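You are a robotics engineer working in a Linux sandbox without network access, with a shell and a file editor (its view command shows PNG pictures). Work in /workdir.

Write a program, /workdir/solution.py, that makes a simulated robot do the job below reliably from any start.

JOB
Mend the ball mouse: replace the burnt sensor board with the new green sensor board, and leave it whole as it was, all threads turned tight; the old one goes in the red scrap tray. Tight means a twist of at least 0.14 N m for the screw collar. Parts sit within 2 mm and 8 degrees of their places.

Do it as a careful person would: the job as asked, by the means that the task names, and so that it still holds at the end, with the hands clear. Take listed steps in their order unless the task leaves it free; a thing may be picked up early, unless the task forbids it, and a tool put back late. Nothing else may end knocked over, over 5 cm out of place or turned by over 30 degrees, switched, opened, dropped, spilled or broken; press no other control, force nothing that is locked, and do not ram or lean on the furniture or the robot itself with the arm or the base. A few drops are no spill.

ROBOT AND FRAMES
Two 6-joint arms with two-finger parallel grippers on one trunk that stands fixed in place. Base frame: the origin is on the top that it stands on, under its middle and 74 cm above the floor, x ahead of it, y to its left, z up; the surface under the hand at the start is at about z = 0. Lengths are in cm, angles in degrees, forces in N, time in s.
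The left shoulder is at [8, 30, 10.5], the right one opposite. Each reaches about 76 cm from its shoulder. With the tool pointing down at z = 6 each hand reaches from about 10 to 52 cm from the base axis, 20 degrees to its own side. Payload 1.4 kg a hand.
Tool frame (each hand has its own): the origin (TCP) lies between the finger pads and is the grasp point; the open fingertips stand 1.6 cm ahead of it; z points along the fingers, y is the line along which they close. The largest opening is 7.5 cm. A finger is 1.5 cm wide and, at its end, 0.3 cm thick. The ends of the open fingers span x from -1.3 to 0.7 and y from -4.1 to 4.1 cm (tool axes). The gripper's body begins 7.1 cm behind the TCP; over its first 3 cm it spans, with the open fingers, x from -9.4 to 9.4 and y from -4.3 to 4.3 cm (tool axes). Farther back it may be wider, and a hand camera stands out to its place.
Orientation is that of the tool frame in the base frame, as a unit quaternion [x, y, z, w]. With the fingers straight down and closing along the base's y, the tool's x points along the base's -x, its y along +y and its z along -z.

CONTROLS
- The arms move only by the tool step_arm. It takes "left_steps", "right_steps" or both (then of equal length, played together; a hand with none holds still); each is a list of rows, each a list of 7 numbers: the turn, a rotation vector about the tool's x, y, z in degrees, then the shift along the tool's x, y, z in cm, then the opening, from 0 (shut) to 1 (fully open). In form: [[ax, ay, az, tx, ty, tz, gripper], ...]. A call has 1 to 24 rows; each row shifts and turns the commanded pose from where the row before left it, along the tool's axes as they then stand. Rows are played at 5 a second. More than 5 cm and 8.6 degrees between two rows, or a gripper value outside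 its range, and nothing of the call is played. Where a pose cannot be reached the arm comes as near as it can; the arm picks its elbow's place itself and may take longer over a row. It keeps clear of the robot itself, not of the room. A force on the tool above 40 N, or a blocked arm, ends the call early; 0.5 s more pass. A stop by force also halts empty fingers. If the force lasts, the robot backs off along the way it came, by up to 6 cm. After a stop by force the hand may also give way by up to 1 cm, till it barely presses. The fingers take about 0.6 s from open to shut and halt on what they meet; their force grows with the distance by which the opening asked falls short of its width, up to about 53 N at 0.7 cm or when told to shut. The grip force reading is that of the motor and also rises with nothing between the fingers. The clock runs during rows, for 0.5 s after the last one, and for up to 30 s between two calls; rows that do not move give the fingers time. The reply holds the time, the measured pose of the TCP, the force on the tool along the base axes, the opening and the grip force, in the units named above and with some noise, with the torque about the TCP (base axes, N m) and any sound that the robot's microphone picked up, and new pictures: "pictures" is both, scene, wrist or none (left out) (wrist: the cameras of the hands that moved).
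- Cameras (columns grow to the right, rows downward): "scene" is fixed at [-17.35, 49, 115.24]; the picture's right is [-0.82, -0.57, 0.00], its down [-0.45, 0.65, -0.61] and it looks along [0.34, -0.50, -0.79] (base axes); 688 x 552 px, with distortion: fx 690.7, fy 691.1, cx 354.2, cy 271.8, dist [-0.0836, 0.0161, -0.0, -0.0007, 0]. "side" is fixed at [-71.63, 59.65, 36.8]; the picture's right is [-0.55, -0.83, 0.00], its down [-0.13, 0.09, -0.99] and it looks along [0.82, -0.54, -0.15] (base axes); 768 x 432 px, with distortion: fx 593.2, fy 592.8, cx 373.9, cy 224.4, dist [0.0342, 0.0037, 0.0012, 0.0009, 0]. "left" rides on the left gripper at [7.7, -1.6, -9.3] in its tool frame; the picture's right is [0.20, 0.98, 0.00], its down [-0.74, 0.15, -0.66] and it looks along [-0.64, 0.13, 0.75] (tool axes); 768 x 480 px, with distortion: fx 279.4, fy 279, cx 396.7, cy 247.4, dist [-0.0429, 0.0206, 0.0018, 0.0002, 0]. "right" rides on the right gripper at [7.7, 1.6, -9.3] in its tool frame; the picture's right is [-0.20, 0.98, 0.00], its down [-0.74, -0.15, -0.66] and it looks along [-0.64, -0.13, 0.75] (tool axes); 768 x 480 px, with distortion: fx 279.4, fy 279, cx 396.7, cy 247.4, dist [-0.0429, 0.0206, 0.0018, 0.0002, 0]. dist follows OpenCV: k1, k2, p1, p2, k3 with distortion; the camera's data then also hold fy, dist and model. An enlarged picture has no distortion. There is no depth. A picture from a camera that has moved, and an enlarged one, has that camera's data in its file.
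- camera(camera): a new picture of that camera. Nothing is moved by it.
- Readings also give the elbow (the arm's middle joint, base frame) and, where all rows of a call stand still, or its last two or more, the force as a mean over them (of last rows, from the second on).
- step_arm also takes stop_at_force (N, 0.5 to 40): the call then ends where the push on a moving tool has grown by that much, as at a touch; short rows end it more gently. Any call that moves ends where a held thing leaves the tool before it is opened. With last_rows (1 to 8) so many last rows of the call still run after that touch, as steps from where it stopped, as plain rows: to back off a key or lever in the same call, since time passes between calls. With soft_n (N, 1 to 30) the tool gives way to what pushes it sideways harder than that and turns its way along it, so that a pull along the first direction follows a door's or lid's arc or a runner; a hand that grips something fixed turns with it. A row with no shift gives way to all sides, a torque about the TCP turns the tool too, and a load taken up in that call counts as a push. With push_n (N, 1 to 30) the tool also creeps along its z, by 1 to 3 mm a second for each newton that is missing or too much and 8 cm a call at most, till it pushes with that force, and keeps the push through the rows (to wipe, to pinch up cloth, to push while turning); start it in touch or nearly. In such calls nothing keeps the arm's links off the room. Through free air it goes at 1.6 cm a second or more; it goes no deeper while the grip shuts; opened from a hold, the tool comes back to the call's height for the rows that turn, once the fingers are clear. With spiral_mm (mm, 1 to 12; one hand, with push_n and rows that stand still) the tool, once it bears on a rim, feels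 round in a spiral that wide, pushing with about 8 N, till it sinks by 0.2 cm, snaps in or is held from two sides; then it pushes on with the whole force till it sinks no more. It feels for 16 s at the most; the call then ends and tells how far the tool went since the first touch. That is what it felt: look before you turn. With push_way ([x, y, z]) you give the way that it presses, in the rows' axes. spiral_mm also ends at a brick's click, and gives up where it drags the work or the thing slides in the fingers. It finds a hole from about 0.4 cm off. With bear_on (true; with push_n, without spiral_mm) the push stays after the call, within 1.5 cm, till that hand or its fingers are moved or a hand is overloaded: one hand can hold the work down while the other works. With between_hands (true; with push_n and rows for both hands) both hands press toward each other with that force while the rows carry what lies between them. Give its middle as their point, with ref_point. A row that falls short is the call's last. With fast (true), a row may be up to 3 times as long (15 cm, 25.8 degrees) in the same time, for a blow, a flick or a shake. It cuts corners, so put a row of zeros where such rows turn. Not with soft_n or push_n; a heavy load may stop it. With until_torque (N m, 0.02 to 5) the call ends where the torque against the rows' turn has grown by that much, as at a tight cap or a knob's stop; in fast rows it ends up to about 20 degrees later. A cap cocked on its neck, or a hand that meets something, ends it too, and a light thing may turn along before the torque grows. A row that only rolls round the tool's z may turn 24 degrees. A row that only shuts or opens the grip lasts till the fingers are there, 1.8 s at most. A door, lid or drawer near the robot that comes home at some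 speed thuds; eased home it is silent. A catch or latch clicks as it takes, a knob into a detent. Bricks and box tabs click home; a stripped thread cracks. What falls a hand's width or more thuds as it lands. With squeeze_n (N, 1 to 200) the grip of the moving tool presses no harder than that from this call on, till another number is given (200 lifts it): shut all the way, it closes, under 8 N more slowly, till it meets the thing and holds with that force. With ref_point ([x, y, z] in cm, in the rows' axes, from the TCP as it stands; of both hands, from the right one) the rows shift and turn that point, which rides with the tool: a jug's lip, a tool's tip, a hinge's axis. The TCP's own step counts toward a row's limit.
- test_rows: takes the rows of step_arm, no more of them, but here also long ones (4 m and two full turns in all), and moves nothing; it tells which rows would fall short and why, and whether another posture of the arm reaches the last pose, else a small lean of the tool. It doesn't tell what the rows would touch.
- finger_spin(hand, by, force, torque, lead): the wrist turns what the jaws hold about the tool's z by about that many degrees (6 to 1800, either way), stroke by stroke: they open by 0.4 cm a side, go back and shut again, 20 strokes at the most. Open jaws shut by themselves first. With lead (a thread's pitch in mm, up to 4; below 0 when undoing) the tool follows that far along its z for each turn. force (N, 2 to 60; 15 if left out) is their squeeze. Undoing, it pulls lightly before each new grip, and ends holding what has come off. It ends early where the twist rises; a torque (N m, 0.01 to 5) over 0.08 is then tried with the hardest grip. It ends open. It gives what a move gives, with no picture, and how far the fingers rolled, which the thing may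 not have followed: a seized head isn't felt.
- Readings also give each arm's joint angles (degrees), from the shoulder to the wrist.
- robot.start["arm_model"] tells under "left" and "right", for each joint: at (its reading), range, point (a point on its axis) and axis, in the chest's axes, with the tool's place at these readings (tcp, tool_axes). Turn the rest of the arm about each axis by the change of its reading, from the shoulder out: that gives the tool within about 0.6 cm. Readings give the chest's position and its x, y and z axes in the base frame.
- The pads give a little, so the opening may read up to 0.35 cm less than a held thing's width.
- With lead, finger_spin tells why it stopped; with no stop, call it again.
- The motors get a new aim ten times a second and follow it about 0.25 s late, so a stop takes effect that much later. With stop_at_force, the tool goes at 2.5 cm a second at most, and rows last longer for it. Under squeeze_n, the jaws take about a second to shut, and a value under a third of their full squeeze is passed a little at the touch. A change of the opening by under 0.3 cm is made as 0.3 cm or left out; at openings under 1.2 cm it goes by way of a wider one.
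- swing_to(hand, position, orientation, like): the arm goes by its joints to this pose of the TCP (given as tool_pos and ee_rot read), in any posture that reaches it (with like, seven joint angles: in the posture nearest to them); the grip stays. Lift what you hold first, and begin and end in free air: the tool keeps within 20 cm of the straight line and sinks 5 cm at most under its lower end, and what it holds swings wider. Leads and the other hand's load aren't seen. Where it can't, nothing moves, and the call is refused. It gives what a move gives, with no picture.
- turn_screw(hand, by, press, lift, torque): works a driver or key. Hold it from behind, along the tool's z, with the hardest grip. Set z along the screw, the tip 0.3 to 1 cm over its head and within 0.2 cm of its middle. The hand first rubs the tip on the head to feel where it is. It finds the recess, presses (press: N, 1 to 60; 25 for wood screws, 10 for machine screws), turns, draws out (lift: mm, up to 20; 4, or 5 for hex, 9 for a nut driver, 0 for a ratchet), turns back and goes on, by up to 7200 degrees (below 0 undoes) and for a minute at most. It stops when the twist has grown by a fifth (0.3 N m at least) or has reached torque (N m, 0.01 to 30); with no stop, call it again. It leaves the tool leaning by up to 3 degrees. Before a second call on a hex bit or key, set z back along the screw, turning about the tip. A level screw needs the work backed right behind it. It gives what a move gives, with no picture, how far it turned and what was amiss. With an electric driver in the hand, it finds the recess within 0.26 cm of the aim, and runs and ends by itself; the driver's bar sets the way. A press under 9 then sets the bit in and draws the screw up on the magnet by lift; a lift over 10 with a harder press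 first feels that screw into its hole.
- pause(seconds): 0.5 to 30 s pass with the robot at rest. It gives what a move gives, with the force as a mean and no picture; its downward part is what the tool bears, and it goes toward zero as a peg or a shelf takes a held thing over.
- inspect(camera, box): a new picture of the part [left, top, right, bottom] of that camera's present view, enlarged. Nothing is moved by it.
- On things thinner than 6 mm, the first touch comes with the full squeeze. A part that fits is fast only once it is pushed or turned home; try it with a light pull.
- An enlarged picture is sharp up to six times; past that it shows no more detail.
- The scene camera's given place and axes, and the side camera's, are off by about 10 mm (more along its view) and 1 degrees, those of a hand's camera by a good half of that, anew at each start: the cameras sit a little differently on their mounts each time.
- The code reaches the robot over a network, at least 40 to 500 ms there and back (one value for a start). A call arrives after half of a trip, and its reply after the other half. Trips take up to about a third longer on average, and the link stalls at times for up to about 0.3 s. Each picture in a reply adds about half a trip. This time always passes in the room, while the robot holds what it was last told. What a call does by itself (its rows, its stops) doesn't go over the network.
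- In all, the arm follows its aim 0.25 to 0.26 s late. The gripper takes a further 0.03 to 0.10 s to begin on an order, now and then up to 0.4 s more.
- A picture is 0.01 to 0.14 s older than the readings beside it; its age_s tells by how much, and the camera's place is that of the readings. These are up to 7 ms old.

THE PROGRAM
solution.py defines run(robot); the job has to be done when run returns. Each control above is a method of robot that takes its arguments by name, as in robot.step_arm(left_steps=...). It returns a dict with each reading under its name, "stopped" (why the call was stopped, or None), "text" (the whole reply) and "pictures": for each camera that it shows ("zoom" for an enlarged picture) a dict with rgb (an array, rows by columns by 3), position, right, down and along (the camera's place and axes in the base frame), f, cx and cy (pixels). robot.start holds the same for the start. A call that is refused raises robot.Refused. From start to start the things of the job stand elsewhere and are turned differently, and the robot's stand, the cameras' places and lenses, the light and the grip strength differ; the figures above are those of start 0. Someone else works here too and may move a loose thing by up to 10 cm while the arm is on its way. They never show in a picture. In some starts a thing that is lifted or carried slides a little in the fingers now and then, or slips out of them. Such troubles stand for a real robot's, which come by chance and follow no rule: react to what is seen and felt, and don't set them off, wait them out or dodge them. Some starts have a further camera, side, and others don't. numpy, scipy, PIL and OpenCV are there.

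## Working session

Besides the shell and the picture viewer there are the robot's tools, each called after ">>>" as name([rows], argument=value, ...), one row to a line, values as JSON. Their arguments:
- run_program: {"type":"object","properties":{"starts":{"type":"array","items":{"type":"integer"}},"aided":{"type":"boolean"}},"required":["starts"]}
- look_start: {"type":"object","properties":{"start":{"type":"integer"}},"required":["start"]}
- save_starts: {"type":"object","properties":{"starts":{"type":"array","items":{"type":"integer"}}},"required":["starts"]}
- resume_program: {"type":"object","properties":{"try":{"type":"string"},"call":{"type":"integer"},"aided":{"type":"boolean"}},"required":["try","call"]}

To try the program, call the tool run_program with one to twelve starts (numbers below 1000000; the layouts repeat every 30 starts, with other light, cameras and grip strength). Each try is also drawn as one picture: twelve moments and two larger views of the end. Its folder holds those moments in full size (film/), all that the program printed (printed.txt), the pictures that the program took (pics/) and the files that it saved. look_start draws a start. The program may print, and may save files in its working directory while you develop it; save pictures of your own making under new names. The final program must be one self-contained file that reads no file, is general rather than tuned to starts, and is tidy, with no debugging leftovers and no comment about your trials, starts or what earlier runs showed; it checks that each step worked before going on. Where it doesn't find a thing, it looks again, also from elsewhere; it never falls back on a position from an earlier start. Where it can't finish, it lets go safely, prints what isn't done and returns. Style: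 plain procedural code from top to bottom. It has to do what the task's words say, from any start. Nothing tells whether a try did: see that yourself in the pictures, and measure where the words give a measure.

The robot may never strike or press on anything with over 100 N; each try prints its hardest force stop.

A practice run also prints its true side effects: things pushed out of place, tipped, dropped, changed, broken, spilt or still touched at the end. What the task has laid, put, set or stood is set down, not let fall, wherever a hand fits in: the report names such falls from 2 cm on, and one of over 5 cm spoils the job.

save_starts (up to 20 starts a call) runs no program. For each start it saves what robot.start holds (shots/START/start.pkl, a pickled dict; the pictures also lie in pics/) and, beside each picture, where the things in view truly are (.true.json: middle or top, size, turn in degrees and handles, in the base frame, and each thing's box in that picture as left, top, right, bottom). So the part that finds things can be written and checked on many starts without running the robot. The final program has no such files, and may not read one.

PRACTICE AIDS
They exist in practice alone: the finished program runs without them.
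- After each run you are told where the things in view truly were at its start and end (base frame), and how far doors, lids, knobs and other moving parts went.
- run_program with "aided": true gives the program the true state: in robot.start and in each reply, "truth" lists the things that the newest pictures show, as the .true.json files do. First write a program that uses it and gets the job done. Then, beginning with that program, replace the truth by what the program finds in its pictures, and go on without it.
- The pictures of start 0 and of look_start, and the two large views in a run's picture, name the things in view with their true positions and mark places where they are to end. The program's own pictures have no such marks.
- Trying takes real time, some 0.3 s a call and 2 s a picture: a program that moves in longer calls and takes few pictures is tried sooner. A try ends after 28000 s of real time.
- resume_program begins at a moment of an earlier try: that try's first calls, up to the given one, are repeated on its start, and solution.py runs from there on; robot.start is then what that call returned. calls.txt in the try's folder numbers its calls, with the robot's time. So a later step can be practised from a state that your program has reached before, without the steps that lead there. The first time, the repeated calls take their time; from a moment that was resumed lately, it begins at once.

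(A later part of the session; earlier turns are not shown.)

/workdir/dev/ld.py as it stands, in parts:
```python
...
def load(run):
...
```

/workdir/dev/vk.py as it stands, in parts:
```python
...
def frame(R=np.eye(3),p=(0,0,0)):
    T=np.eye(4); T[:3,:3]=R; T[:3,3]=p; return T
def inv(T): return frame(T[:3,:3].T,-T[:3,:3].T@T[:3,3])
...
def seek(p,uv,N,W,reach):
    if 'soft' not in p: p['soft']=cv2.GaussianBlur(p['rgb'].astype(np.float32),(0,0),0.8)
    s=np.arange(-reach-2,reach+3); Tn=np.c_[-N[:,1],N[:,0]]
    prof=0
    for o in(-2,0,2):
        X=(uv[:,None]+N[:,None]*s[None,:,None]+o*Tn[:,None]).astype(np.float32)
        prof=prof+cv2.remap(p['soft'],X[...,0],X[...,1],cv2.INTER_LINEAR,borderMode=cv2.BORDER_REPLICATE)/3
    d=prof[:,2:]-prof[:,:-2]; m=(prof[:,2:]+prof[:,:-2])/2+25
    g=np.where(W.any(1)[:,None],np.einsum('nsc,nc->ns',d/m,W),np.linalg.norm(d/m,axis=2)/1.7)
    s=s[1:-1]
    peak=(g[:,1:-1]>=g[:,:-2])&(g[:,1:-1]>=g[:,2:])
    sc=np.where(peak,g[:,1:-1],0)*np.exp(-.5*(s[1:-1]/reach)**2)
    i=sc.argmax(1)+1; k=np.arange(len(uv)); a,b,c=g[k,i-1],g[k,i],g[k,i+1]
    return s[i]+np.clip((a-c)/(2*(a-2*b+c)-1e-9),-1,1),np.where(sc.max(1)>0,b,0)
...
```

```bash
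cd /workdir; python -c "
from PIL import Image
for n in ('053','245','276'): print(Image.open(f'runs/012_start23/pics/{n}_zoom.png').size)
import json; print(json.load(open('runs/012_start23/pics/053_zoom.json')))"
cat > dev/p1.py <<'EOF'
"""Mend the ball mouse: swap its burnt sensor board for the green one.

The mouse is a stack on a threaded boss: board, lens, bearing cup, ball, screw collar.
Things are found with the hand cameras, by colour first and then by fitting their outlines.
Poses are 4 x 4 matrices in the base frame; lengths are in cm and angles in degrees.
"""
import cv2
import numpy as np
from scipy.spatial import ConvexHull


class Retry(Exception):
    """A part slipped, was missed or did not go in; the step can be begun again."""


class Stuck(Exception):
    """The job cannot be finished."""


# ---------------------------------------------------------------- geometry

def turn(vector):
    return cv2.Rodrigues(np.radians(np.asarray(vector, float)))[0]


def angles(rotation):
    return np.degrees(cv2.Rodrigues(np.ascontiguousarray(rotation))[0].ravel())


def pose(rotation=(0, 0, 0), place=(0, 0, 0)):
    T = np.eye(4)
    T[:3, :3] = turn(rotation) if np.ndim(rotation) == 1 else rotation
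    T[:3, 3] = place
    return T


def inverse(T):
    return pose(T[:3, :3].T, -T[:3, :3].T @ T[:3, 3])


def apply(T, points):
    return np.asarray(points, float) @ T[:3, :3].T + T[:3, 3]


def raised(T, height):
    return pose(place=(0, 0, height)) @ T


def spun(T, angle):
    return T @ pose((0, 0, angle))


def heading(vector):
    return np.degrees(np.arctan2(vector[1], vector[0]))


def wrap(angle, period=360):
    return (angle + period / 2) % period - period / 2


def lean(T):
    return np.degrees(np.arccos(np.clip(T[2, 2], -1, 1)))


def difference(goal, T):
    return np.r_[angles(goal[:3, :3] @ T[:3, :3].T), goal[:3, 3] - T[:3, 3]]


def downward(yaw, tilt=0):
    """Tool axes with the fingers down, the camera facing yaw and the tips tilted that way."""
    return turn((0, 0, yaw)) @ turn((0, -tilt, 0)) @ np.diag([-1.0, 1, -1])


def circle(radius, z, x=0, count=48):
    a = np.arange(count) * 2 * np.pi / count
    return np.c_[x + radius * np.cos(a), radius * np.sin(a), np.full(count, z)]


def lathe(*profile, count=48):
    return np.vstack([circle(radius, z, count=count) for radius, z in profile])


def sphere(radius, z, count):
    steps = np.linspace(0, np.pi, count + 1)
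    return lathe(*zip(radius * np.sin(steps), z + radius * np.cos(steps)), count=2 * count)


def oblong(length, width, z, x=0, y=0):
    return np.array([[x + a * length / 2, y + b * width / 2, z]
                     for a, b in ((1, 1), (-1, 1), (-1, -1), (1, -1))])


def block(length, width, foot, top, rounding):
    r = rounding
    corners = np.vstack([oblong(length - 2 * r, width - 2 * r, z) for z in (foot + r, top - r)])
    return (corners[:, None] + sphere(r, 0, 8)).reshape(-1, 3)


def faces(points):
    return np.unique(ConvexHull(points).equations.round(4), axis=0)


# ---------------------------------------------------------------- the things

# An edge is (points, colour weights): the weighted colour rises across it, going outward.
# Points that lie in one plane are a line on the thing; others stand for their silhouette.
DARK, LIGHT, ANY = (.33, .33, .33), (-.33, -.33, -.33), (0, 0, 0)
BLUE, RED, YELLOW = (.5, 0, -.5), (-.6, .3, .3), (-.3, -.3, .6)
GREEN, NOT_GREEN, GOLD = (.4, -.7, .3), (-.4, .7, -.3), (-.8, .4, 0)

PLATE = block(12.02, 10, .97, 1.57, .25)
BOSS = lathe((1.83, 2.31), (1.83, 2.75))
DISC = lathe((1.665, 0), (1.665, .155))
CHIP = block(1.59, 1.19, .155, .855, .04)
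PADS = [oblong(.33, .19, .228, x, y) for x in (-.4, .4) for y in (-1.253, 1.253)]
LENS = block(2.146, 1.944, 0, 1.08, .04)
CUP = lathe((2.438, 0), (2.438, 3.7))
BALL = sphere(1.69, 1.7, 16)
COLLAR = lathe((2.97, 0), (2.97, 4.25), (2.11, 5.78))
TRAY = block(11, 9, 0, 2.8, .3)

# radius, height: bulk.  colour, area: its patch in a picture (cm2).  keyed: its yaw matters.
# seat: height of its foot in the mouse.  entry: how far above that it begins to engage.
# width, tip, squeeze: the grip's width, height of the fingertips over its foot, and force.
BOARD = dict(solids=[DISC, CHIP], radius=1.7, height=.86, keyed=True,
             seat=3.29, entry=.55, width=1.19, tip=.38, squeeze=20)
THINGS = {
    'mouse': dict(edges=[(PLATE, BLUE), (circle(2.505, 2.31), ANY), (BOSS, DARK)], solids=[BOSS],
                  radius=7.8, height=1.6, keyed=True, colour='blue', area=(30, 220)),
    'tray': dict(edges=[(TRAY, RED)], solids=[],
                 radius=7.1, height=2.8, keyed=True, colour='red', area=(40, 220)),
    'ring': dict(edges=[(lathe((2, 0), (2, .58)), DARK), (circle(1.2, .58), ANY)], solids=[],
                 radius=2, height=.6, keyed=False, colour='dark', area=(4, 22)),
    'burnt board': dict(BOARD, edges=[(DISC, ANY), (circle(.21, .855), LIGHT)]
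                        + [(pad, LIGHT) for pad in PADS], colour='dark', area=(1.5, 16)),
    'green board': dict(BOARD, edges=[(DISC, GREEN), (CHIP, NOT_GREEN), (circle(.21, .855), LIGHT)]
                        + [(pad, GOLD) for pad in PADS], colour='green', area=(1.5, 14)),
    'lens': dict(edges=[(LENS, YELLOW), (circle(.4, 1.08), DARK)], solids=[LENS],
                 radius=1.45, height=1.08, keyed=True, colour='yellow', area=(1.5, 12),
                 seat=3.45, entry=.7, width=1.94, tip=.3, squeeze=20),
    'cup': dict(edges=[(CUP, ANY), (circle(2.438, 3.7), (0, 0, -1)), (circle(1.721, 3.7), ANY),
                       (circle(.797, 2.785), ANY)], solids=[],
                radius=2.44, height=3.7, keyed=False, colour='white', area=(6, 60),
                seat=2.3, entry=1.15, width=4.87, tip=1.6, squeeze=20),
    'ball': dict(edges=[(BALL, RED)], solids=[],
                 radius=1.7, height=3.4, keyed=False, colour='red', area=(4, 22),
                 seat=5.05, entry=0, width=3.4, tip=1.15, squeeze=25),
    'collar': dict(edges=[(COLLAR, DARK), (circle(2.11, 5.78), ANY), (circle(1.615, 5.78), ANY)],
                   solids=[], radius=2.97, height=5.78, keyed=False, colour='dark', area=(18, 110),
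                   seat=1.65, entry=4.35, width=5.94, tip=1.35, squeeze=30),
}
BODIES = {'burnt board': [DISC, CHIP], 'green board': [DISC, CHIP], 'lens': [LENS],
          'cup': [CUP], 'ball': [sphere(1.7, 1.7, 6)], 'collar': [COLLAR]}
BODIES = {name: [faces(piece) for piece in pieces] for name, pieces in BODIES.items()}
for thing in THINGS.values():
    thing['solids'] = [faces(piece) for piece in thing['solids']]

LANDMARKS = ('mouse', 'tray', 'ring')
PIN_TOP = 3.85
FULL_GAP = 7.5
FINGERTIP = np.array([.1, 0, 1.6])
JOINTS = (0, 1, 3, 4, 5, 6)
SIDE = {'left': 1, 'right': -1}
ROBOT_COLUMNS = [(0, 0, 6, 99), (6, 30, 6, 99), (6, -30, 6, 99)]
CELLS = np.mgrid[8:58, -52:53, 0:1].reshape(3, -1).T.astype(float)
LOOKOUTS = ((21, 22, 0), (22, 5, -10), (28, 18, -60), (27, 34, 10), (20, 12, 50))

ROOM = {}      # the robot, its readings, and which cells of the table were seen and are bare
ARMS = {}      # for each hand: its kinematics, errors, camera and what it holds
PLACES = {}    # for each thing: its pose as last seen
STACK = {}     # for each part in the mouse: its pose in the mouse's frame


def finger(gap, side):
    """The blade of one finger, in the tool frame."""
    tip = [[x, y, 1.6] for x in (.7, -.42) for y in (0, .28)]
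    root = [[x, y, -1.2] for x in (.7, -2.9) for y in (.05, .82)]
    return (np.array(tip + root) + [0, gap / 2, 0]) * [1, side, 1]


def finger_root(gap, side):
    low = [[x, y, -1.2] for x in (.7, -4.5) for y in (.05, .82)]
    high = [[x, y, -5] for x in (.7, -9.4) for y in (.3, 3)]
    return (np.array(low + high) + [0, gap / 2, 0]) * [1, side, 1]


# ---------------------------------------------------------------- outlines in pictures

def project(picture, points):
    x, y = points[..., 0] / points[..., 2], points[..., 1] / points[..., 2]
    k1, k2, p1, p2, k3 = picture.get('dist', np.zeros(5))
    r = x * x + y * y
    s = 1 + r * (k1 + r * (k2 + r * k3))
    u = x * s + 2 * p1 * x * y + p2 * (r + 2 * x * x)
    v = y * s + 2 * p2 * x * y + p1 * (r + 2 * y * y)
    return np.stack([u * picture['f'] + picture['cx'],
                     v * picture.get('fy', picture['f']) + picture['cy']], -1)


def ray(picture, pixel):
    lens = np.array([[picture['f'], 0, picture['cx']],
                     [0, picture.get('fy', picture['f']), picture['cy']], [0, 0, 1.0]])
    flat = cv2.undistortPoints(np.array([[pixel]], float), lens,
                               np.array(picture.get('dist', np.zeros(5)), float))
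    direction = np.r_[flat.ravel(), 1]
    return direction / np.linalg.norm(direction)


def hidden(solid, eye, points, margin):
    """Whether the lines of sight from the eye to the points pass through a convex solid."""
    start = solid[:, :3] @ eye + solid[:, 3] - margin
    slope = (points - eye) @ solid[:, :3].T
    crossing = -start / np.where(slope == 0, 1e-12, slope)
    return np.where(slope < 0, crossing, 0).max(1) < np.where(slope >= 0, crossing, 1).min(1).clip(max=1)


def visible(picture, T, points, screens):
    """Which points of a thing at T (camera frame) show; screens are (solid, pose, margin)."""
    seen = apply(T, points)
    ahead = seen[:, 2] > .4 * np.linalg.norm(seen, axis=1)
    pixels = project(picture, np.where(ahead[:, None], seen, [0, 0, 1]))
    shown = ahead & (pixels > 3).all(1) & (pixels < np.array(picture['rgb'].shape[1::-1]) - 4).all(1)
    for solid, at, margin in screens:
        back = inverse(at)
        shown &= ~hidden(solid, back[:3, 3], apply(back, seen), margin)
    return shown


def edge_points(picture, thing, T, screens):
    """Visible points on a thing's edges, their outward normals in the picture and their weights."""
    points, normals, weights = [], [], []
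    for shape, weight in thing['edges']:
        flat = project(picture, apply(T, shape))
        loop = shape[ConvexHull(flat).vertices]
        sides = np.roll(loop, -1, 0) - loop
        lengths = np.linalg.norm(sides, axis=1)
        ends = np.r_[0, np.cumsum(lengths)]
        count = int(max(10, ends[-1] / (.05 + .025 * thing['radius'])))
        steps = (np.arange(count) + .5) * ends[-1] / count
        i = np.searchsorted(ends, steps) - 1
        way = sides[i] / lengths[i, None]
        on = loop[i] + way * (steps - ends[i])[:, None]
        along = project(picture, apply(T, on + way * 1e-3)) - project(picture, apply(T, on))
        along /= np.linalg.norm(along, axis=1)[:, None] + 1e-12
        points.append(on)
        normals.append(np.c_[along[:, 1], -along[:, 0]])
        weights.append(np.tile(weight, (count, 1)))
    points, normals, weights = map(np.concatenate, (points, normals, weights))
    own = [(solid, T, -.02) for solid in thing['solids']]
    shown = visible(picture, T, points, own + screens) & (points[:, 2] > thing.get('above', -99))
    return points[shown], normals[shown], weights[shown]


def nearest_edges(picture, pixels, normals, weights, reach):
    """For each pixel: how far along its normal the best edge lies, and that edge's contrast."""
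    if 'soft' not in picture:
        picture['soft'] = cv2.GaussianBlur(picture['rgb'].astype(np.float32), (0, 0), .8)
    steps = np.arange(-reach - 2, reach + 3)
    profile = 0
    for aside in (-2, 0, 2):
        at = pixels[:, None] + normals[:, None] * steps[:, None] + aside * normals[:, None, ::-1] * [-1, 1]
        profile = profile + cv2.remap(picture['soft'], at.astype(np.float32), None,
                                      cv2.INTER_LINEAR, borderMode=cv2.BORDER_REPLICATE) / 3
    rise = (profile[:, 2:] - profile[:, :-2]) / ((profile[:, 2:] + profile[:, :-2]) / 2 + 25)
    contrast = np.where(weights.any(1)[:, None], np.einsum('nsc,nc->ns', rise, weights),
                        np.linalg.norm(rise, axis=2) / 1.7)
    before, here, after = contrast[:, :-2], contrast[:, 1:-1], contrast[:, 2:]
    score = np.where((here >= before) & (here >= after), here, 0) * np.exp(-.5 * (steps[2:-2] / reach) ** 2)
    best = np.arange(len(pixels)), score.argmax(1)
    a, b, c = before[best], here[best], after[best]
    offset = best[1] - reach + np.clip((a - c) / (2 * (a - 2 * b + c) - 1e-9), -1, 1)
    return offset, np.where(score[best] > 0, b, 0)


def nudged(T, change, pivot):
    rotation = turn(change[:3])
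    return T @ pose(rotation, pivot - rotation @ pivot + change[3:])


def fit(picture, thing, T, screens, spread):
    """Refine a thing's pose in the camera frame; also give the share of its edges that were found."""
    pivot = np.array([0, 0, thing['height'] / 2])
    stiffness = np.asarray(spread, float) ** -2
    change = np.zeros(6)
    for reach in (16, 8, 4, 3):
        points, normals, weights = edge_points(picture, thing, nudged(T, change, pivot), screens)
        if len(points) < 25:
            return T, 0

        def pixels(trial):
            return project(picture, apply(nudged(T, trial, pivot), points))

        start = pixels(change)
        offset, contrast = nearest_edges(picture, start, normals, weights, reach)
        trust = np.clip(contrast / .02 - 1, 0, 1)
        slopes = np.stack([((pixels(change + e * 1e-4) - start) * normals).sum(1) / 1e-4
                           for e in np.eye(6)], 1)
        for cutoff in np.geomspace(reach * 1.5, max(1.5, reach / 4), 6):
            miss = ((pixels(change) - start) * normals).sum(1) - offset
            weight = trust * np.clip(1 - (miss / cutoff) ** 2, 0, 1) ** 2 / max(1, reach / 4) ** 2
            change = change - np.linalg.solve(slopes.T @ (slopes * weight[:, None]) + np.diag(stiffness),
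                                              slopes.T @ (weight * miss) + stiffness * change)
    return nudged(T, change, pivot), np.mean((np.abs(miss) < 1.5) & (trust > .3))


def hunt(picture, thing, T, screens, span, yaws):
    """Slide, scale and turn a thing's outline over the picture to where it matches best."""
    pivot = np.array([0, 0, thing['height'] / 2])
    middle = apply(T, pivot)
    distance = np.linalg.norm(middle)
    scale = picture['f'] / middle[2]
    shrink = max(1, thing['radius'] * scale / 32)
    n = int(span * scale / shrink) + 1
    small = cv2.resize(picture['rgb'], None, fx=1 / shrink, fy=1 / shrink, interpolation=cv2.INTER_AREA)
    small = cv2.GaussianBlur(small.astype(np.float32), (0, 0), 1)
    slopes = [np.pad(g / (small + 25), ((n + 2, n + 2), (n + 2, n + 2), (0, 0)))
              for g in np.gradient(small, axis=(1, 0))]
    tinted = {weight: [g @ np.float32(weight if any(weight) else DARK) for g in slopes]
              for _, weight in thing['edges']}
    depths = int(span / distance / .035)
    best, found = -1, T
    for yaw in yaws:
        for depth in 1 + .035 * np.arange(-depths, depths + 1):
            trial = pose(place=middle * (depth - 1)) @ spun(T, yaw)
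            points, normals, weights = edge_points(picture, thing, trial, screens)
            corners = ((project(picture, apply(trial, points)) + .5) / shrink + 1.5).round().astype(int)
            match = np.zeros((2 * n + 1, 2 * n + 1), np.float32)
            for (u, v), normal, weight in zip(corners, normals.astype(np.float32), weights):
                window = np.s_[v:v + 2 * n + 1, u:u + 2 * n + 1]
                across, down = tinted[tuple(weight)]
                rise = np.tanh((across[window] * normal[0] + down[window] * normal[1]) / .05)
                match += rise if weight.any() else np.abs(rise) / 2
            match /= len(points) + 10
            if match.max() > best:
                v, u = np.unravel_index(match.argmax(), match.shape)
                way = ray(picture, project(picture, middle) + shrink * np.array([u - n, v - n]))
                best, found = match.max(), pose(place=(way * distance - middle) * depth) @ trial
    return found


def colours(picture, gain):
    """Masks of the colours in a picture; the gain makes the table's wood read (1.5, 1.25, 0.9)."""
    r, g, b = np.log(cv2.GaussianBlur(picture['rgb'].astype(np.float32), (0, 0), 1) * gain + .05).transpose(2, 0, 1)
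    return {'wood': (np.abs(r - g - .18) < .12) & (np.abs(g - b - .33) < .17) & (g > -.65),
            'blue': (b - r > .15) & (g > -.7),
            'green': (g - r > .35) & (g - b > .1),
            'red': r - g > .6,
            'yellow': (g - b > .65) & (r - g < .35),
            'white': (np.abs(r - b) < .25) & (g > -.1),
            'dark': (np.maximum(r, g) < -.35) & (g - r < .3)}
EOF
cat > dev/p2.py <<'EOF'


# ---------------------------------------------------------------- the arms

def chain(hand, joints):
    """The tool's pose at these joint angles, and how each joint turns and shifts it."""
    arm = ARMS[hand]
    T, axes, points = arm['chest'], [], []
    for axis, point, angle in zip(arm['axes'], arm['points'], joints - arm['zero']):
        axes.append(T[:3, :3] @ axis)
        points.append(apply(T, point))
        rotation = turn(axis * angle)
        T = T @ pose(rotation, point - rotation @ point)
    T = T @ arm['tool']
    return T, np.vstack([np.transpose(axes), np.radians(np.cross(axes, T[:3, 3] - points)).T])


def corrected(hand, joints, errors=None):
    """Like chain, for where the tool truly is: with joint offsets, sag and the tool's own offset."""
    errors = ARMS[hand]['errors'] if errors is None else errors
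    shoulder, elbow = np.radians([joints[1], joints[1] + joints[2] - 90])
    sag = [0, errors[6] * np.sin(shoulder), errors[7] * np.cos(elbow), 0, 0, 0]
    T, slopes = chain(hand, joints + errors[:6] + sag)
    return T @ pose(errors[8:11], errors[11:14]), slopes


def solve(model, hand, goal, joints):
    """Joint angles that put the tool at the goal, and how far they stay from their limits."""
    for _ in range(15):
        T, slopes = model(hand, joints)
        step = np.linalg.lstsq(slopes, difference(goal, T), rcond=None)[0]
        joints = joints + step / max(1, np.abs(step).max() / 25)
        if np.abs(step).max() < .02:
            low, high = ARMS[hand]['limits']
            return joints, min((joints - low).min(), (high - joints).min())
    return joints, -99


def bearing(hand, place):
    return heading(place[:2] - [6, 30 * SIDE[hand]])


def posture(hand, goal):
    outward = bearing(hand, goal[:3, 3])
    roll = wrap(heading(-goal[:3, 0]) - outward)
    return solve(corrected, hand, goal, np.array([-outward, 20, 90, 70, 90, roll]))


def leaning_posture(hand, goal):
    """The posture for the goal, with the tool leaning outward as far as the wrist needs."""
    axis = turn((0, 0, bearing(hand, goal[:3, 3]))) @ [0, -1, 0]
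    for tilt in range(0, 45, 2):
        joints, slack = posture(hand, pose(turn(axis * tilt) @ goal[:3, :3], goal[:3, 3]))
        if slack > 2:
            return joints
    raise Retry('a place is out of reach')


def tool(hand):
    return corrected(hand, ARMS[hand]['joints'])[0]


def eye(hand):
    return tool(hand) @ ARMS[hand]['mount']


def reading(hand, name):
    return np.array(ROOM['readings'][hand + '_' + name], float)


def read_pose(hand):
    *vector, w = reading(hand, 'ee_rot')
    size = np.linalg.norm(vector)
    return pose(np.array(vector) / size * np.degrees(2 * np.arctan2(size, w)), reading(hand, 'tool_pos'))


def note(reply):
    ROOM['readings'].update(reply)
    for hand, arm in ARMS.items():
        arm['joints'] = solve(chain, hand, read_pose(hand), reading(hand, 'joint angles')[list(JOINTS)])[0]


def play(hand, rows, **options):
    """Play rows of turn and shift; give the reason if they were stopped."""
    arm = ARMS[hand]
    rows = [[*map(float, row), arm['gap'] / FULL_GAP] for row in rows]
    for first in range(0, len(rows), 24):
        reply = ROOM['robot'].step_arm(**{hand + '_steps': rows[first:first + 24]}, **options)
        note(reply)
        if reply['stopped']:
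            break
    if arm['holds'] and reading(hand, 'finger_gap') < THINGS[arm['holds']]['width'] - .6:
        raise Retry('the %s slipped out' % arm['holds'])
    return reply['stopped']


def follow(hand, postures, stride=2.5, **options):
    """Go through the postures, each joint moving evenly between them."""
    rows, joints = [], ARMS[hand]['joints']
    for goal in postures:
        T = chain(hand, joints)[0]
        way = np.linalg.norm(difference(chain(hand, goal)[0], T)[3:])
        change = goal - joints
        swing = np.linalg.norm([abs(change[0]) + abs(change[5]), np.abs(change[1:5]).sum() / 2])
        count = int(max(way / stride, swing / 7.5)) + 1
        for part in np.arange(1, count + 1) / count:
            after = chain(hand, joints + change * part)[0]
            step = inverse(T) @ after
            rows.append(np.r_[angles(step[:3, :3]), step[:3, 3]])
            T = after
        joints = goal
    return play(hand, rows, **options)


def move(hand, goal, within=None, stride=1.5):
    """Move the tool straight to the goal; with within, correct until it rests that near."""
    for _ in range(6 if within else 1):
        start = tool(hand)
        way = difference(goal, start)
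        count = int(np.linalg.norm(way[3:]) / 3) + 1
        stops = [pose(turn(way[:3] * part) @ start[:3, :3], start[:3, 3] + way[3:] * part)
                 for part in np.arange(1, count + 1) / count]
        if follow(hand, [leaning_posture(hand, stop) for stop in stops], stride):
            raise Retry('the %s hand met something' % hand)
        if within and np.linalg.norm(difference(goal, tool(hand))[3:]) < within:
            return


def open_hand(hand, gap):
    ARMS[hand].update(holds=None, gap=float(min(gap, FULL_GAP)))
    play(hand, [np.zeros(6)])


def shut_hand(hand, squeeze):
    ARMS[hand]['gap'] = 0.0
    play(hand, [np.zeros(6)], squeeze_n=squeeze)


def columns(skip=()):
    """The known things as upright cylinders: x, y, radius, top."""
    found = [(*T[:2, 3], THINGS[name]['radius'], max(T[2, 3], 0) + THINGS[name]['height'])
             for name, T in PLACES.items() if name not in skip]
    if 'mouse' in PLACES and 'mouse' not in skip:
        found.append((*PLACES['mouse'][:2, 3], 2.5, PIN_TOP))
    return np.array(found + ROOM['stands']).reshape(-1, 4)


def obstacles(skip=()):
    """The known things, the robot, and whatever else stands on the table, taken to be tall."""
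    strange = CELLS[ROOM['seen'] & ~ROOM['bare'], :2]
    return np.vstack([columns(skip), ROBOT_COLUMNS, np.c_[strange, np.tile([.5, 99], (len(strange), 1))]])


def clearance(points, cylinders):
    """For each point, its distance from the nearest cylinder."""
    apart = np.linalg.norm(points[:, None, :2] - cylinders[:, :2], axis=2) - cylinders[:, 2]
    return np.maximum(apart, points[:, None, 2] - cylinders[:, 3]).min(1, initial=99)


def gripper_points(gap):
    fingers = [part(gap, side) for part in (finger, finger_root) for side in (-1, 1)]
    body = np.mgrid[-9.4:9.4:5j, -4.3:4.3:3j, -7.1:-7.1:1j].reshape(3, -1).T
    return np.vstack(fingers + [body])


def travel(hand, goal):
    """Carry the tool to the goal, no higher than it takes to pass over the things on the way."""
    for other in ARMS:
        if other != hand and not ARMS[other]['away']:
            withdraw(other)
    arm = ARMS[hand]
    arm['away'] = False
    points = gripper_points(arm['gap'])
    if arm['holds']:
        points = np.vstack([points, apply(arm['grasp'], circle(THINGS[arm['holds']]['radius'], 0, count=8))])
    things = columns([arm['holds']]) + [0, 0, 1.5, 0]
    start = tool(hand)
    for height in np.arange(min(start[2, 3], goal[2, 3]), max(goal[2, 3], 16) + 1):
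        ends = [raised(T, max(0, height - T[2, 3])) for T in (start, goal)]
        first, last = (leaning_posture(hand, T) for T in ends)
        swept = [apply(corrected(hand, joints)[0], points) for joints in np.linspace(first, last, 14)]
        if clearance(np.vstack(swept), things).min() > 1.3:
            break
    if ends[0][2, 3] > start[2, 3] + .2:
        move(hand, ends[0])
    if follow(hand, [last]):
        raise Retry('the %s hand met something' % hand)


def withdraw(hand):
    """Take the hand back to its own side, clear of the work."""
    ARMS[hand]['away'] = True
    others = {other: ARMS[other]['away'] for other in ARMS}
    for other in ARMS:
        ARMS[other]['away'] = True
    travel(hand, pose(downward(0), (25, 33 * SIDE[hand], 16)))
    for other in ARMS:
        ARMS[other]['away'] = others[other]


# ---------------------------------------------------------------- seeing

def camera_pose(picture):
    axes = np.array([picture['right'], picture['down'], picture['along']], float).T
    u, _, v = np.linalg.svd(axes)
    return pose(u @ v, picture['position'])


def photograph(hand, middle=None, radius=None):
    """A picture of the hand's camera: its whole view, or enlarged round a point of the base frame."""
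    arm = ARMS[hand]
    if middle is None:
        picture = dict(ROOM['robot'].camera(camera=hand)['pictures'][hand])
    else:
        lens = ROOM['robot'].start['pictures'][hand]
        size = np.array(lens['rgb'].shape[1::-1])
        point = apply(inverse(eye(hand)), middle)
        point[2] = max(point[2], .3 * np.linalg.norm(point))
        half = np.clip(radius * lens['f'] * np.linalg.norm(point) / point[2] ** 2, 40, size[1] / 2)
        centre = np.clip(project(lens, point), half, size - half)
        box = [int(value) for value in (*(centre - half), *(centre + half))]
        picture = dict(ROOM['robot'].inspect(camera=hand, box=box)['pictures']['zoom'])
    arm['joints'] = solve(chain, hand, camera_pose(picture) @ inverse(arm['read mount']), arm['joints'])[0]
    return picture


def screens_for(hand, name):
    """What may hide the named thing from the hand's camera: the fingers and the other parts."""
    arm = ARMS[hand]
    at_tool, at_base = inverse(arm['mount']), inverse(eye(hand))
    gap = reading(hand, 'finger_gap')
    screens = [(faces(part(gap, side)), at_tool, .06) for part in (finger, finger_root) for side in (-1, 1)]
    for other, pieces in BODIES.items():
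        if other == name:
            continue
        if other == arm['holds']:
            screens += [(piece, at_tool @ arm['grasp'], .12) for piece in pieces]
        elif other in PLACES:
            screens += [(piece, at_base @ PLACES[other], -.03) for piece in pieces]
    return screens


def calibrate(hand):
    """Find where the camera sits from the outline of the fingertips; give the fit's quality."""
    arm = ARMS[hand]
    gap = reading(hand, 'finger_gap')
    tips = dict(edges=[(finger(gap, side), DARK) for side in (-1, 1)], solids=[], above=-.7, radius=2.5, height=1)
    picture = photograph(hand, tool(hand)[:3, 3], 6.5)
    rough = hunt(picture, tips, inverse(arm['read mount']), [], 2.2, [0])
    T, quality = fit(picture, tips, rough, [], (.3, .3, .3, 1, 1, 1))
    if quality > arm['calibrated']:
        arm.update(mount=inverse(T), calibrated=quality)


def learn(hand, name, T):
    """Update the arm's errors (a Kalman filter) from a sighting of a thing that lies on the table."""
    arm = ARMS[hand]
    errors, doubt = arm['errors'], arm['doubt']

    def misfit(trial):
        seen = corrected(hand, arm['joints'], trial)[0] @ arm['mount'] @ T
        return np.r_[np.degrees(seen[:2, 2]), seen[2, 3], seen[:2, 3] - trial[14:16],
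                     wrap(heading(seen[:, 0]) - trial[16], 180)]

    travelled = np.abs(arm['joints'] - arm['learnt at'])
    doubt[:6, :6] += np.diag(.006 + .001 * travelled)
    doubt[14:, 14:] += np.diag([.03, .03, .2]) ** 2
    if name != arm['landmark'] or np.abs(misfit(errors)[3:] / [.5, .5, 1.5]).max() > 1:
        errors[14:] += misfit(errors)[3:]
        doubt[14:], doubt[:, 14:] = 0, 0
        doubt[14:, 14:] = 100 * np.eye(3)
    miss = misfit(errors)
    slopes = np.stack([(misfit(errors + e * 1e-3) - miss) / 1e-3 for e in np.eye(17)], 1)
    noise = [.3, .3, .06, .04, .04, .2] if name == 'mouse' else [2, 2, .25, .15, .15, 50]
    expected = slopes @ doubt @ slopes.T + np.diag(noise) ** 2
    expected *= max(1, miss @ np.linalg.solve(expected, miss) / 16)
    gain = doubt @ slopes.T @ np.linalg.inv(expected)
    errors -= gain @ miss
    doubt -= gain @ slopes @ doubt
    arm.update({'landmark': name, 'learnt at': arm['joints']})


def settle(name, T):
    """Record a thing's pose; the parts in the mouse go along with it."""
    PLACES[name] = T
    if name == 'mouse':
        PLACES.update({part: T @ seat for part, seat in STACK.items()})
    elif name in STACK:
        STACK[name] = inverse(PLACES['mouse']) @ T


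def sight(hand, name, span=.4, guess=None):
    """Measure a thing that lies within span of its last place, or of a guess with unknown yaw."""
    thing = THINGS[name]
    expected = PLACES[name] if guess is None else guess
    picture = photograph(hand, apply(expected, [0, 0, thing['height'] / 2]),
                         np.hypot(thing['radius'], thing['height'] / 2) + span)
    T, screens = inverse(eye(hand)) @ expected, screens_for(hand, name)
    if not thing['keyed']:
        yaws = [[0]]
    elif guess is None:
        yaws = [[0] if span < 1 else [-7, 0, 7]]
    else:
        yaws = [range(0, 90, 10), range(90, 180, 10)]
    spread = (3, 3, 6 if thing['keyed'] else .1, 1, 1, 1)
    T, quality = max((fit(picture, thing, hunt(picture, thing, T, screens, span, some), screens, spread)
                      for some in yaws), key=lambda result: result[1])
    if quality < .55 or lean(eye(hand) @ T) > (10 if name in LANDMARKS else 25):
        return False
    if name in LANDMARKS:
        learn(hand, name, T)
    settle(name, eye(hand) @ T)
    return True


def sight_held(hand):
    """Measure how the part sits in the fingers."""
    arm = ARMS[hand]
    thing = THINGS[arm['holds']]
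    picture = photograph(hand, apply(tool(hand) @ arm['grasp'], [0, 0, thing['height'] / 2]),
                         np.hypot(thing['radius'], thing['height'] / 2) + 1)
    screens = screens_for(hand, arm['holds'])
    spread = (3, 3, 3 if thing['keyed'] else .1, .5, .5, .5)
    pivot = apply(arm['grasp'], [0, 0, thing['height'] / 2])
    best, found = 0, None
    for swing in (0, -10, 10, -20, 20):
        guess = nudged(inverse(arm['mount']), np.r_[0, swing, 0, 0, 0, 0], pivot) @ arm['grasp']
        T, quality = fit(picture, thing, hunt(picture, thing, guess, screens, 1, [0]), screens, spread)
        if quality > best:
            best, found = quality, T
        if best > .75:
            break
    if best > .5:
        arm['grasp'] = arm['mount'] @ found
    return best > .5


def overview(hand):
    """The colours in the camera's whole view, without the gripper."""
    arm = ARMS[hand]
    picture = photograph(hand)
    screens = [(solid, at, .4) for solid, at, margin in screens_for(hand, None) if margin > 0]
    screens.append((faces(block(22, 18, -12, -5, .1) - [8, 0, 0]), inverse(arm['mount']), 0))
    shown = visible(picture, inverse(eye(hand)), CELLS, screens)
    u, v = project(picture, apply(inverse(eye(hand)), CELLS[shown])).round().astype(int).T
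    if 'gain' not in arm:
        near = CELLS[shown, 0] < 36
        arm['gain'] = np.float32([1.5, 1.25, .9] / np.median(picture['rgb'][v[near], u[near]], axis=0))
    return dict(picture=picture, masks=colours(picture, arm['gain']), shown=shown, pixels=(v, u), screens=screens)


def chart(hand, view, near=None):
    """Mark the cells of the table that show bare wood; round a place, the new view overrules."""
    shown = view['shown']
    wood = np.zeros(len(CELLS), bool)
    wood[shown] = view['masks']['wood'][view['pixels']]
    for x, y, radius, top in columns([ARMS[hand]['holds']]):
        shown = shown & (np.hypot(*(CELLS[:, :2] - [x, y]).T) > radius + 2)
        bulk = faces(lathe((radius + 1, 0), (radius + 1, top + 1), count=12) + [x, y, 0])
        shown &= ~hidden(bulk, eye(hand)[:3, 3], CELLS, 0)
    if near is not None:
        shown = shown & (np.hypot(*(CELLS[:, :2] - near).T) < 7)
        ROOM['bare'][shown] = False
    ROOM['seen'] |= shown
    ROOM['bare'] |= wood


def spot(hand, view, name):
    """Look for a thing among the patches of its colour, the likeliest first."""
    thing, picture, camera = THINGS[name], view['picture'], eye(hand)
    mask = cv2.morphologyEx(view['masks'][thing['colour']].astype(np.uint8), cv2.MORPH_OPEN, np.ones((2, 2)))
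    mask = cv2.morphologyEx(mask, cv2.MORPH_CLOSE, np.ones((5, 5)))
    guesses = []
    for outline in cv2.findContours(mask, cv2.RETR_EXTERNAL, cv2.CHAIN_APPROX_SIMPLE)[0]:
        patch = cv2.moments(cv2.convexHull(outline))
        if patch['m00'] < 30:
            continue
        way = ray(picture, (patch['m10'] / patch['m00'], patch['m01'] / patch['m00']))
        fall = -(camera[:3, :3] @ way)[2]
        distance = (camera[2, 3] - thing['height'] / 2) / max(fall, .01)
        place = apply(camera, way * distance) * [1, 1, 0]
        area = patch['m00'] * (distance / picture['f']) ** 2 * way[2] ** 3 / max(fall, .01)
        if (thing['area'][0] < area < thing['area'][1] and 4 < place[0] < 58 and abs(place[1]) < 52
                and visible(picture, inverse(camera), place[None], view['screens'][-1:])[0]):
            guesses.append(place)
    last = PLACES[name][:3, 3] if name in PLACES else camera[:3, 3]
    for place in sorted(guesses, key=lambda place: np.linalg.norm((place - last)[:2]))[:4]:
        if sight(hand, name, 2.5, pose(place=place)):
            return True
    return False


def go_to_lookout(hand, lookout):
    x, y, yaw = lookout
    travel(hand, pose(downward(yaw * SIDE[hand]), (x, y * SIDE[hand], 16)))


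def search(hand, name):
    """Find a thing that is not where it was: from here, then from the lookouts."""
    STACK.pop(name, None)
    if spot(hand, overview(hand), name):
        return
    for looker in [hand] + [other for other in ARMS if other != hand and not ARMS[hand]['holds']]:
        for lookout in LOOKOUTS:
            go_to_lookout(looker, lookout)
            if spot(looker, overview(looker), name):
                return
    raise Stuck('the %s is not to be found' % name)


def survey():
    """Set up both hands, find the things of the job and chart the free table."""
    wanted = ('mouse', 'ring', 'green board', 'tray')
    for hand in ARMS:
        calibrate(hand)
        withdraw(hand)
    views = []
    for hand in ('right', 'left'):
        for lookout in LOOKOUTS[:2]:
            go_to_lookout(hand, lookout)
            calibrate(hand)
            view = overview(hand)
            if 'mouse' not in PLACES or not sight(hand, 'mouse', 3):
                spot(hand, view, 'mouse')
            for name in wanted[1:]:
                if name not in PLACES:
                    spot(hand, view, name)
            views.append((hand, view, ARMS[hand]['joints']))
        if ARMS[hand]['calibrated'] < .5:
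            raise Stuck('the %s camera does not show the fingers' % hand)
    for name in wanted:
        if name not in PLACES:
            search('left', name)
    ROOM['stands'].append((*PLACES['green board'][:2, 3], 3.6, 1.2))
    for hand, view, joints in views:
        now, ARMS[hand]['joints'] = ARMS[hand]['joints'], joints
        chart(hand, view)
        ARMS[hand]['joints'] = now
EOF
```

```text
(688, 548)
(768, 435)
(768, 435)
{'position': [3.68, -5.58, 95.39], 'right': [0.0892, -0.996, 0.0], 'down': [-0.9688, -0.0867, -0.232], 'along': [0.2311, 0.0207, -0.9727], 'f': 2797.5, 'cx': 484.8, 'cy': 315.7, 'age_s': 0.043}
```

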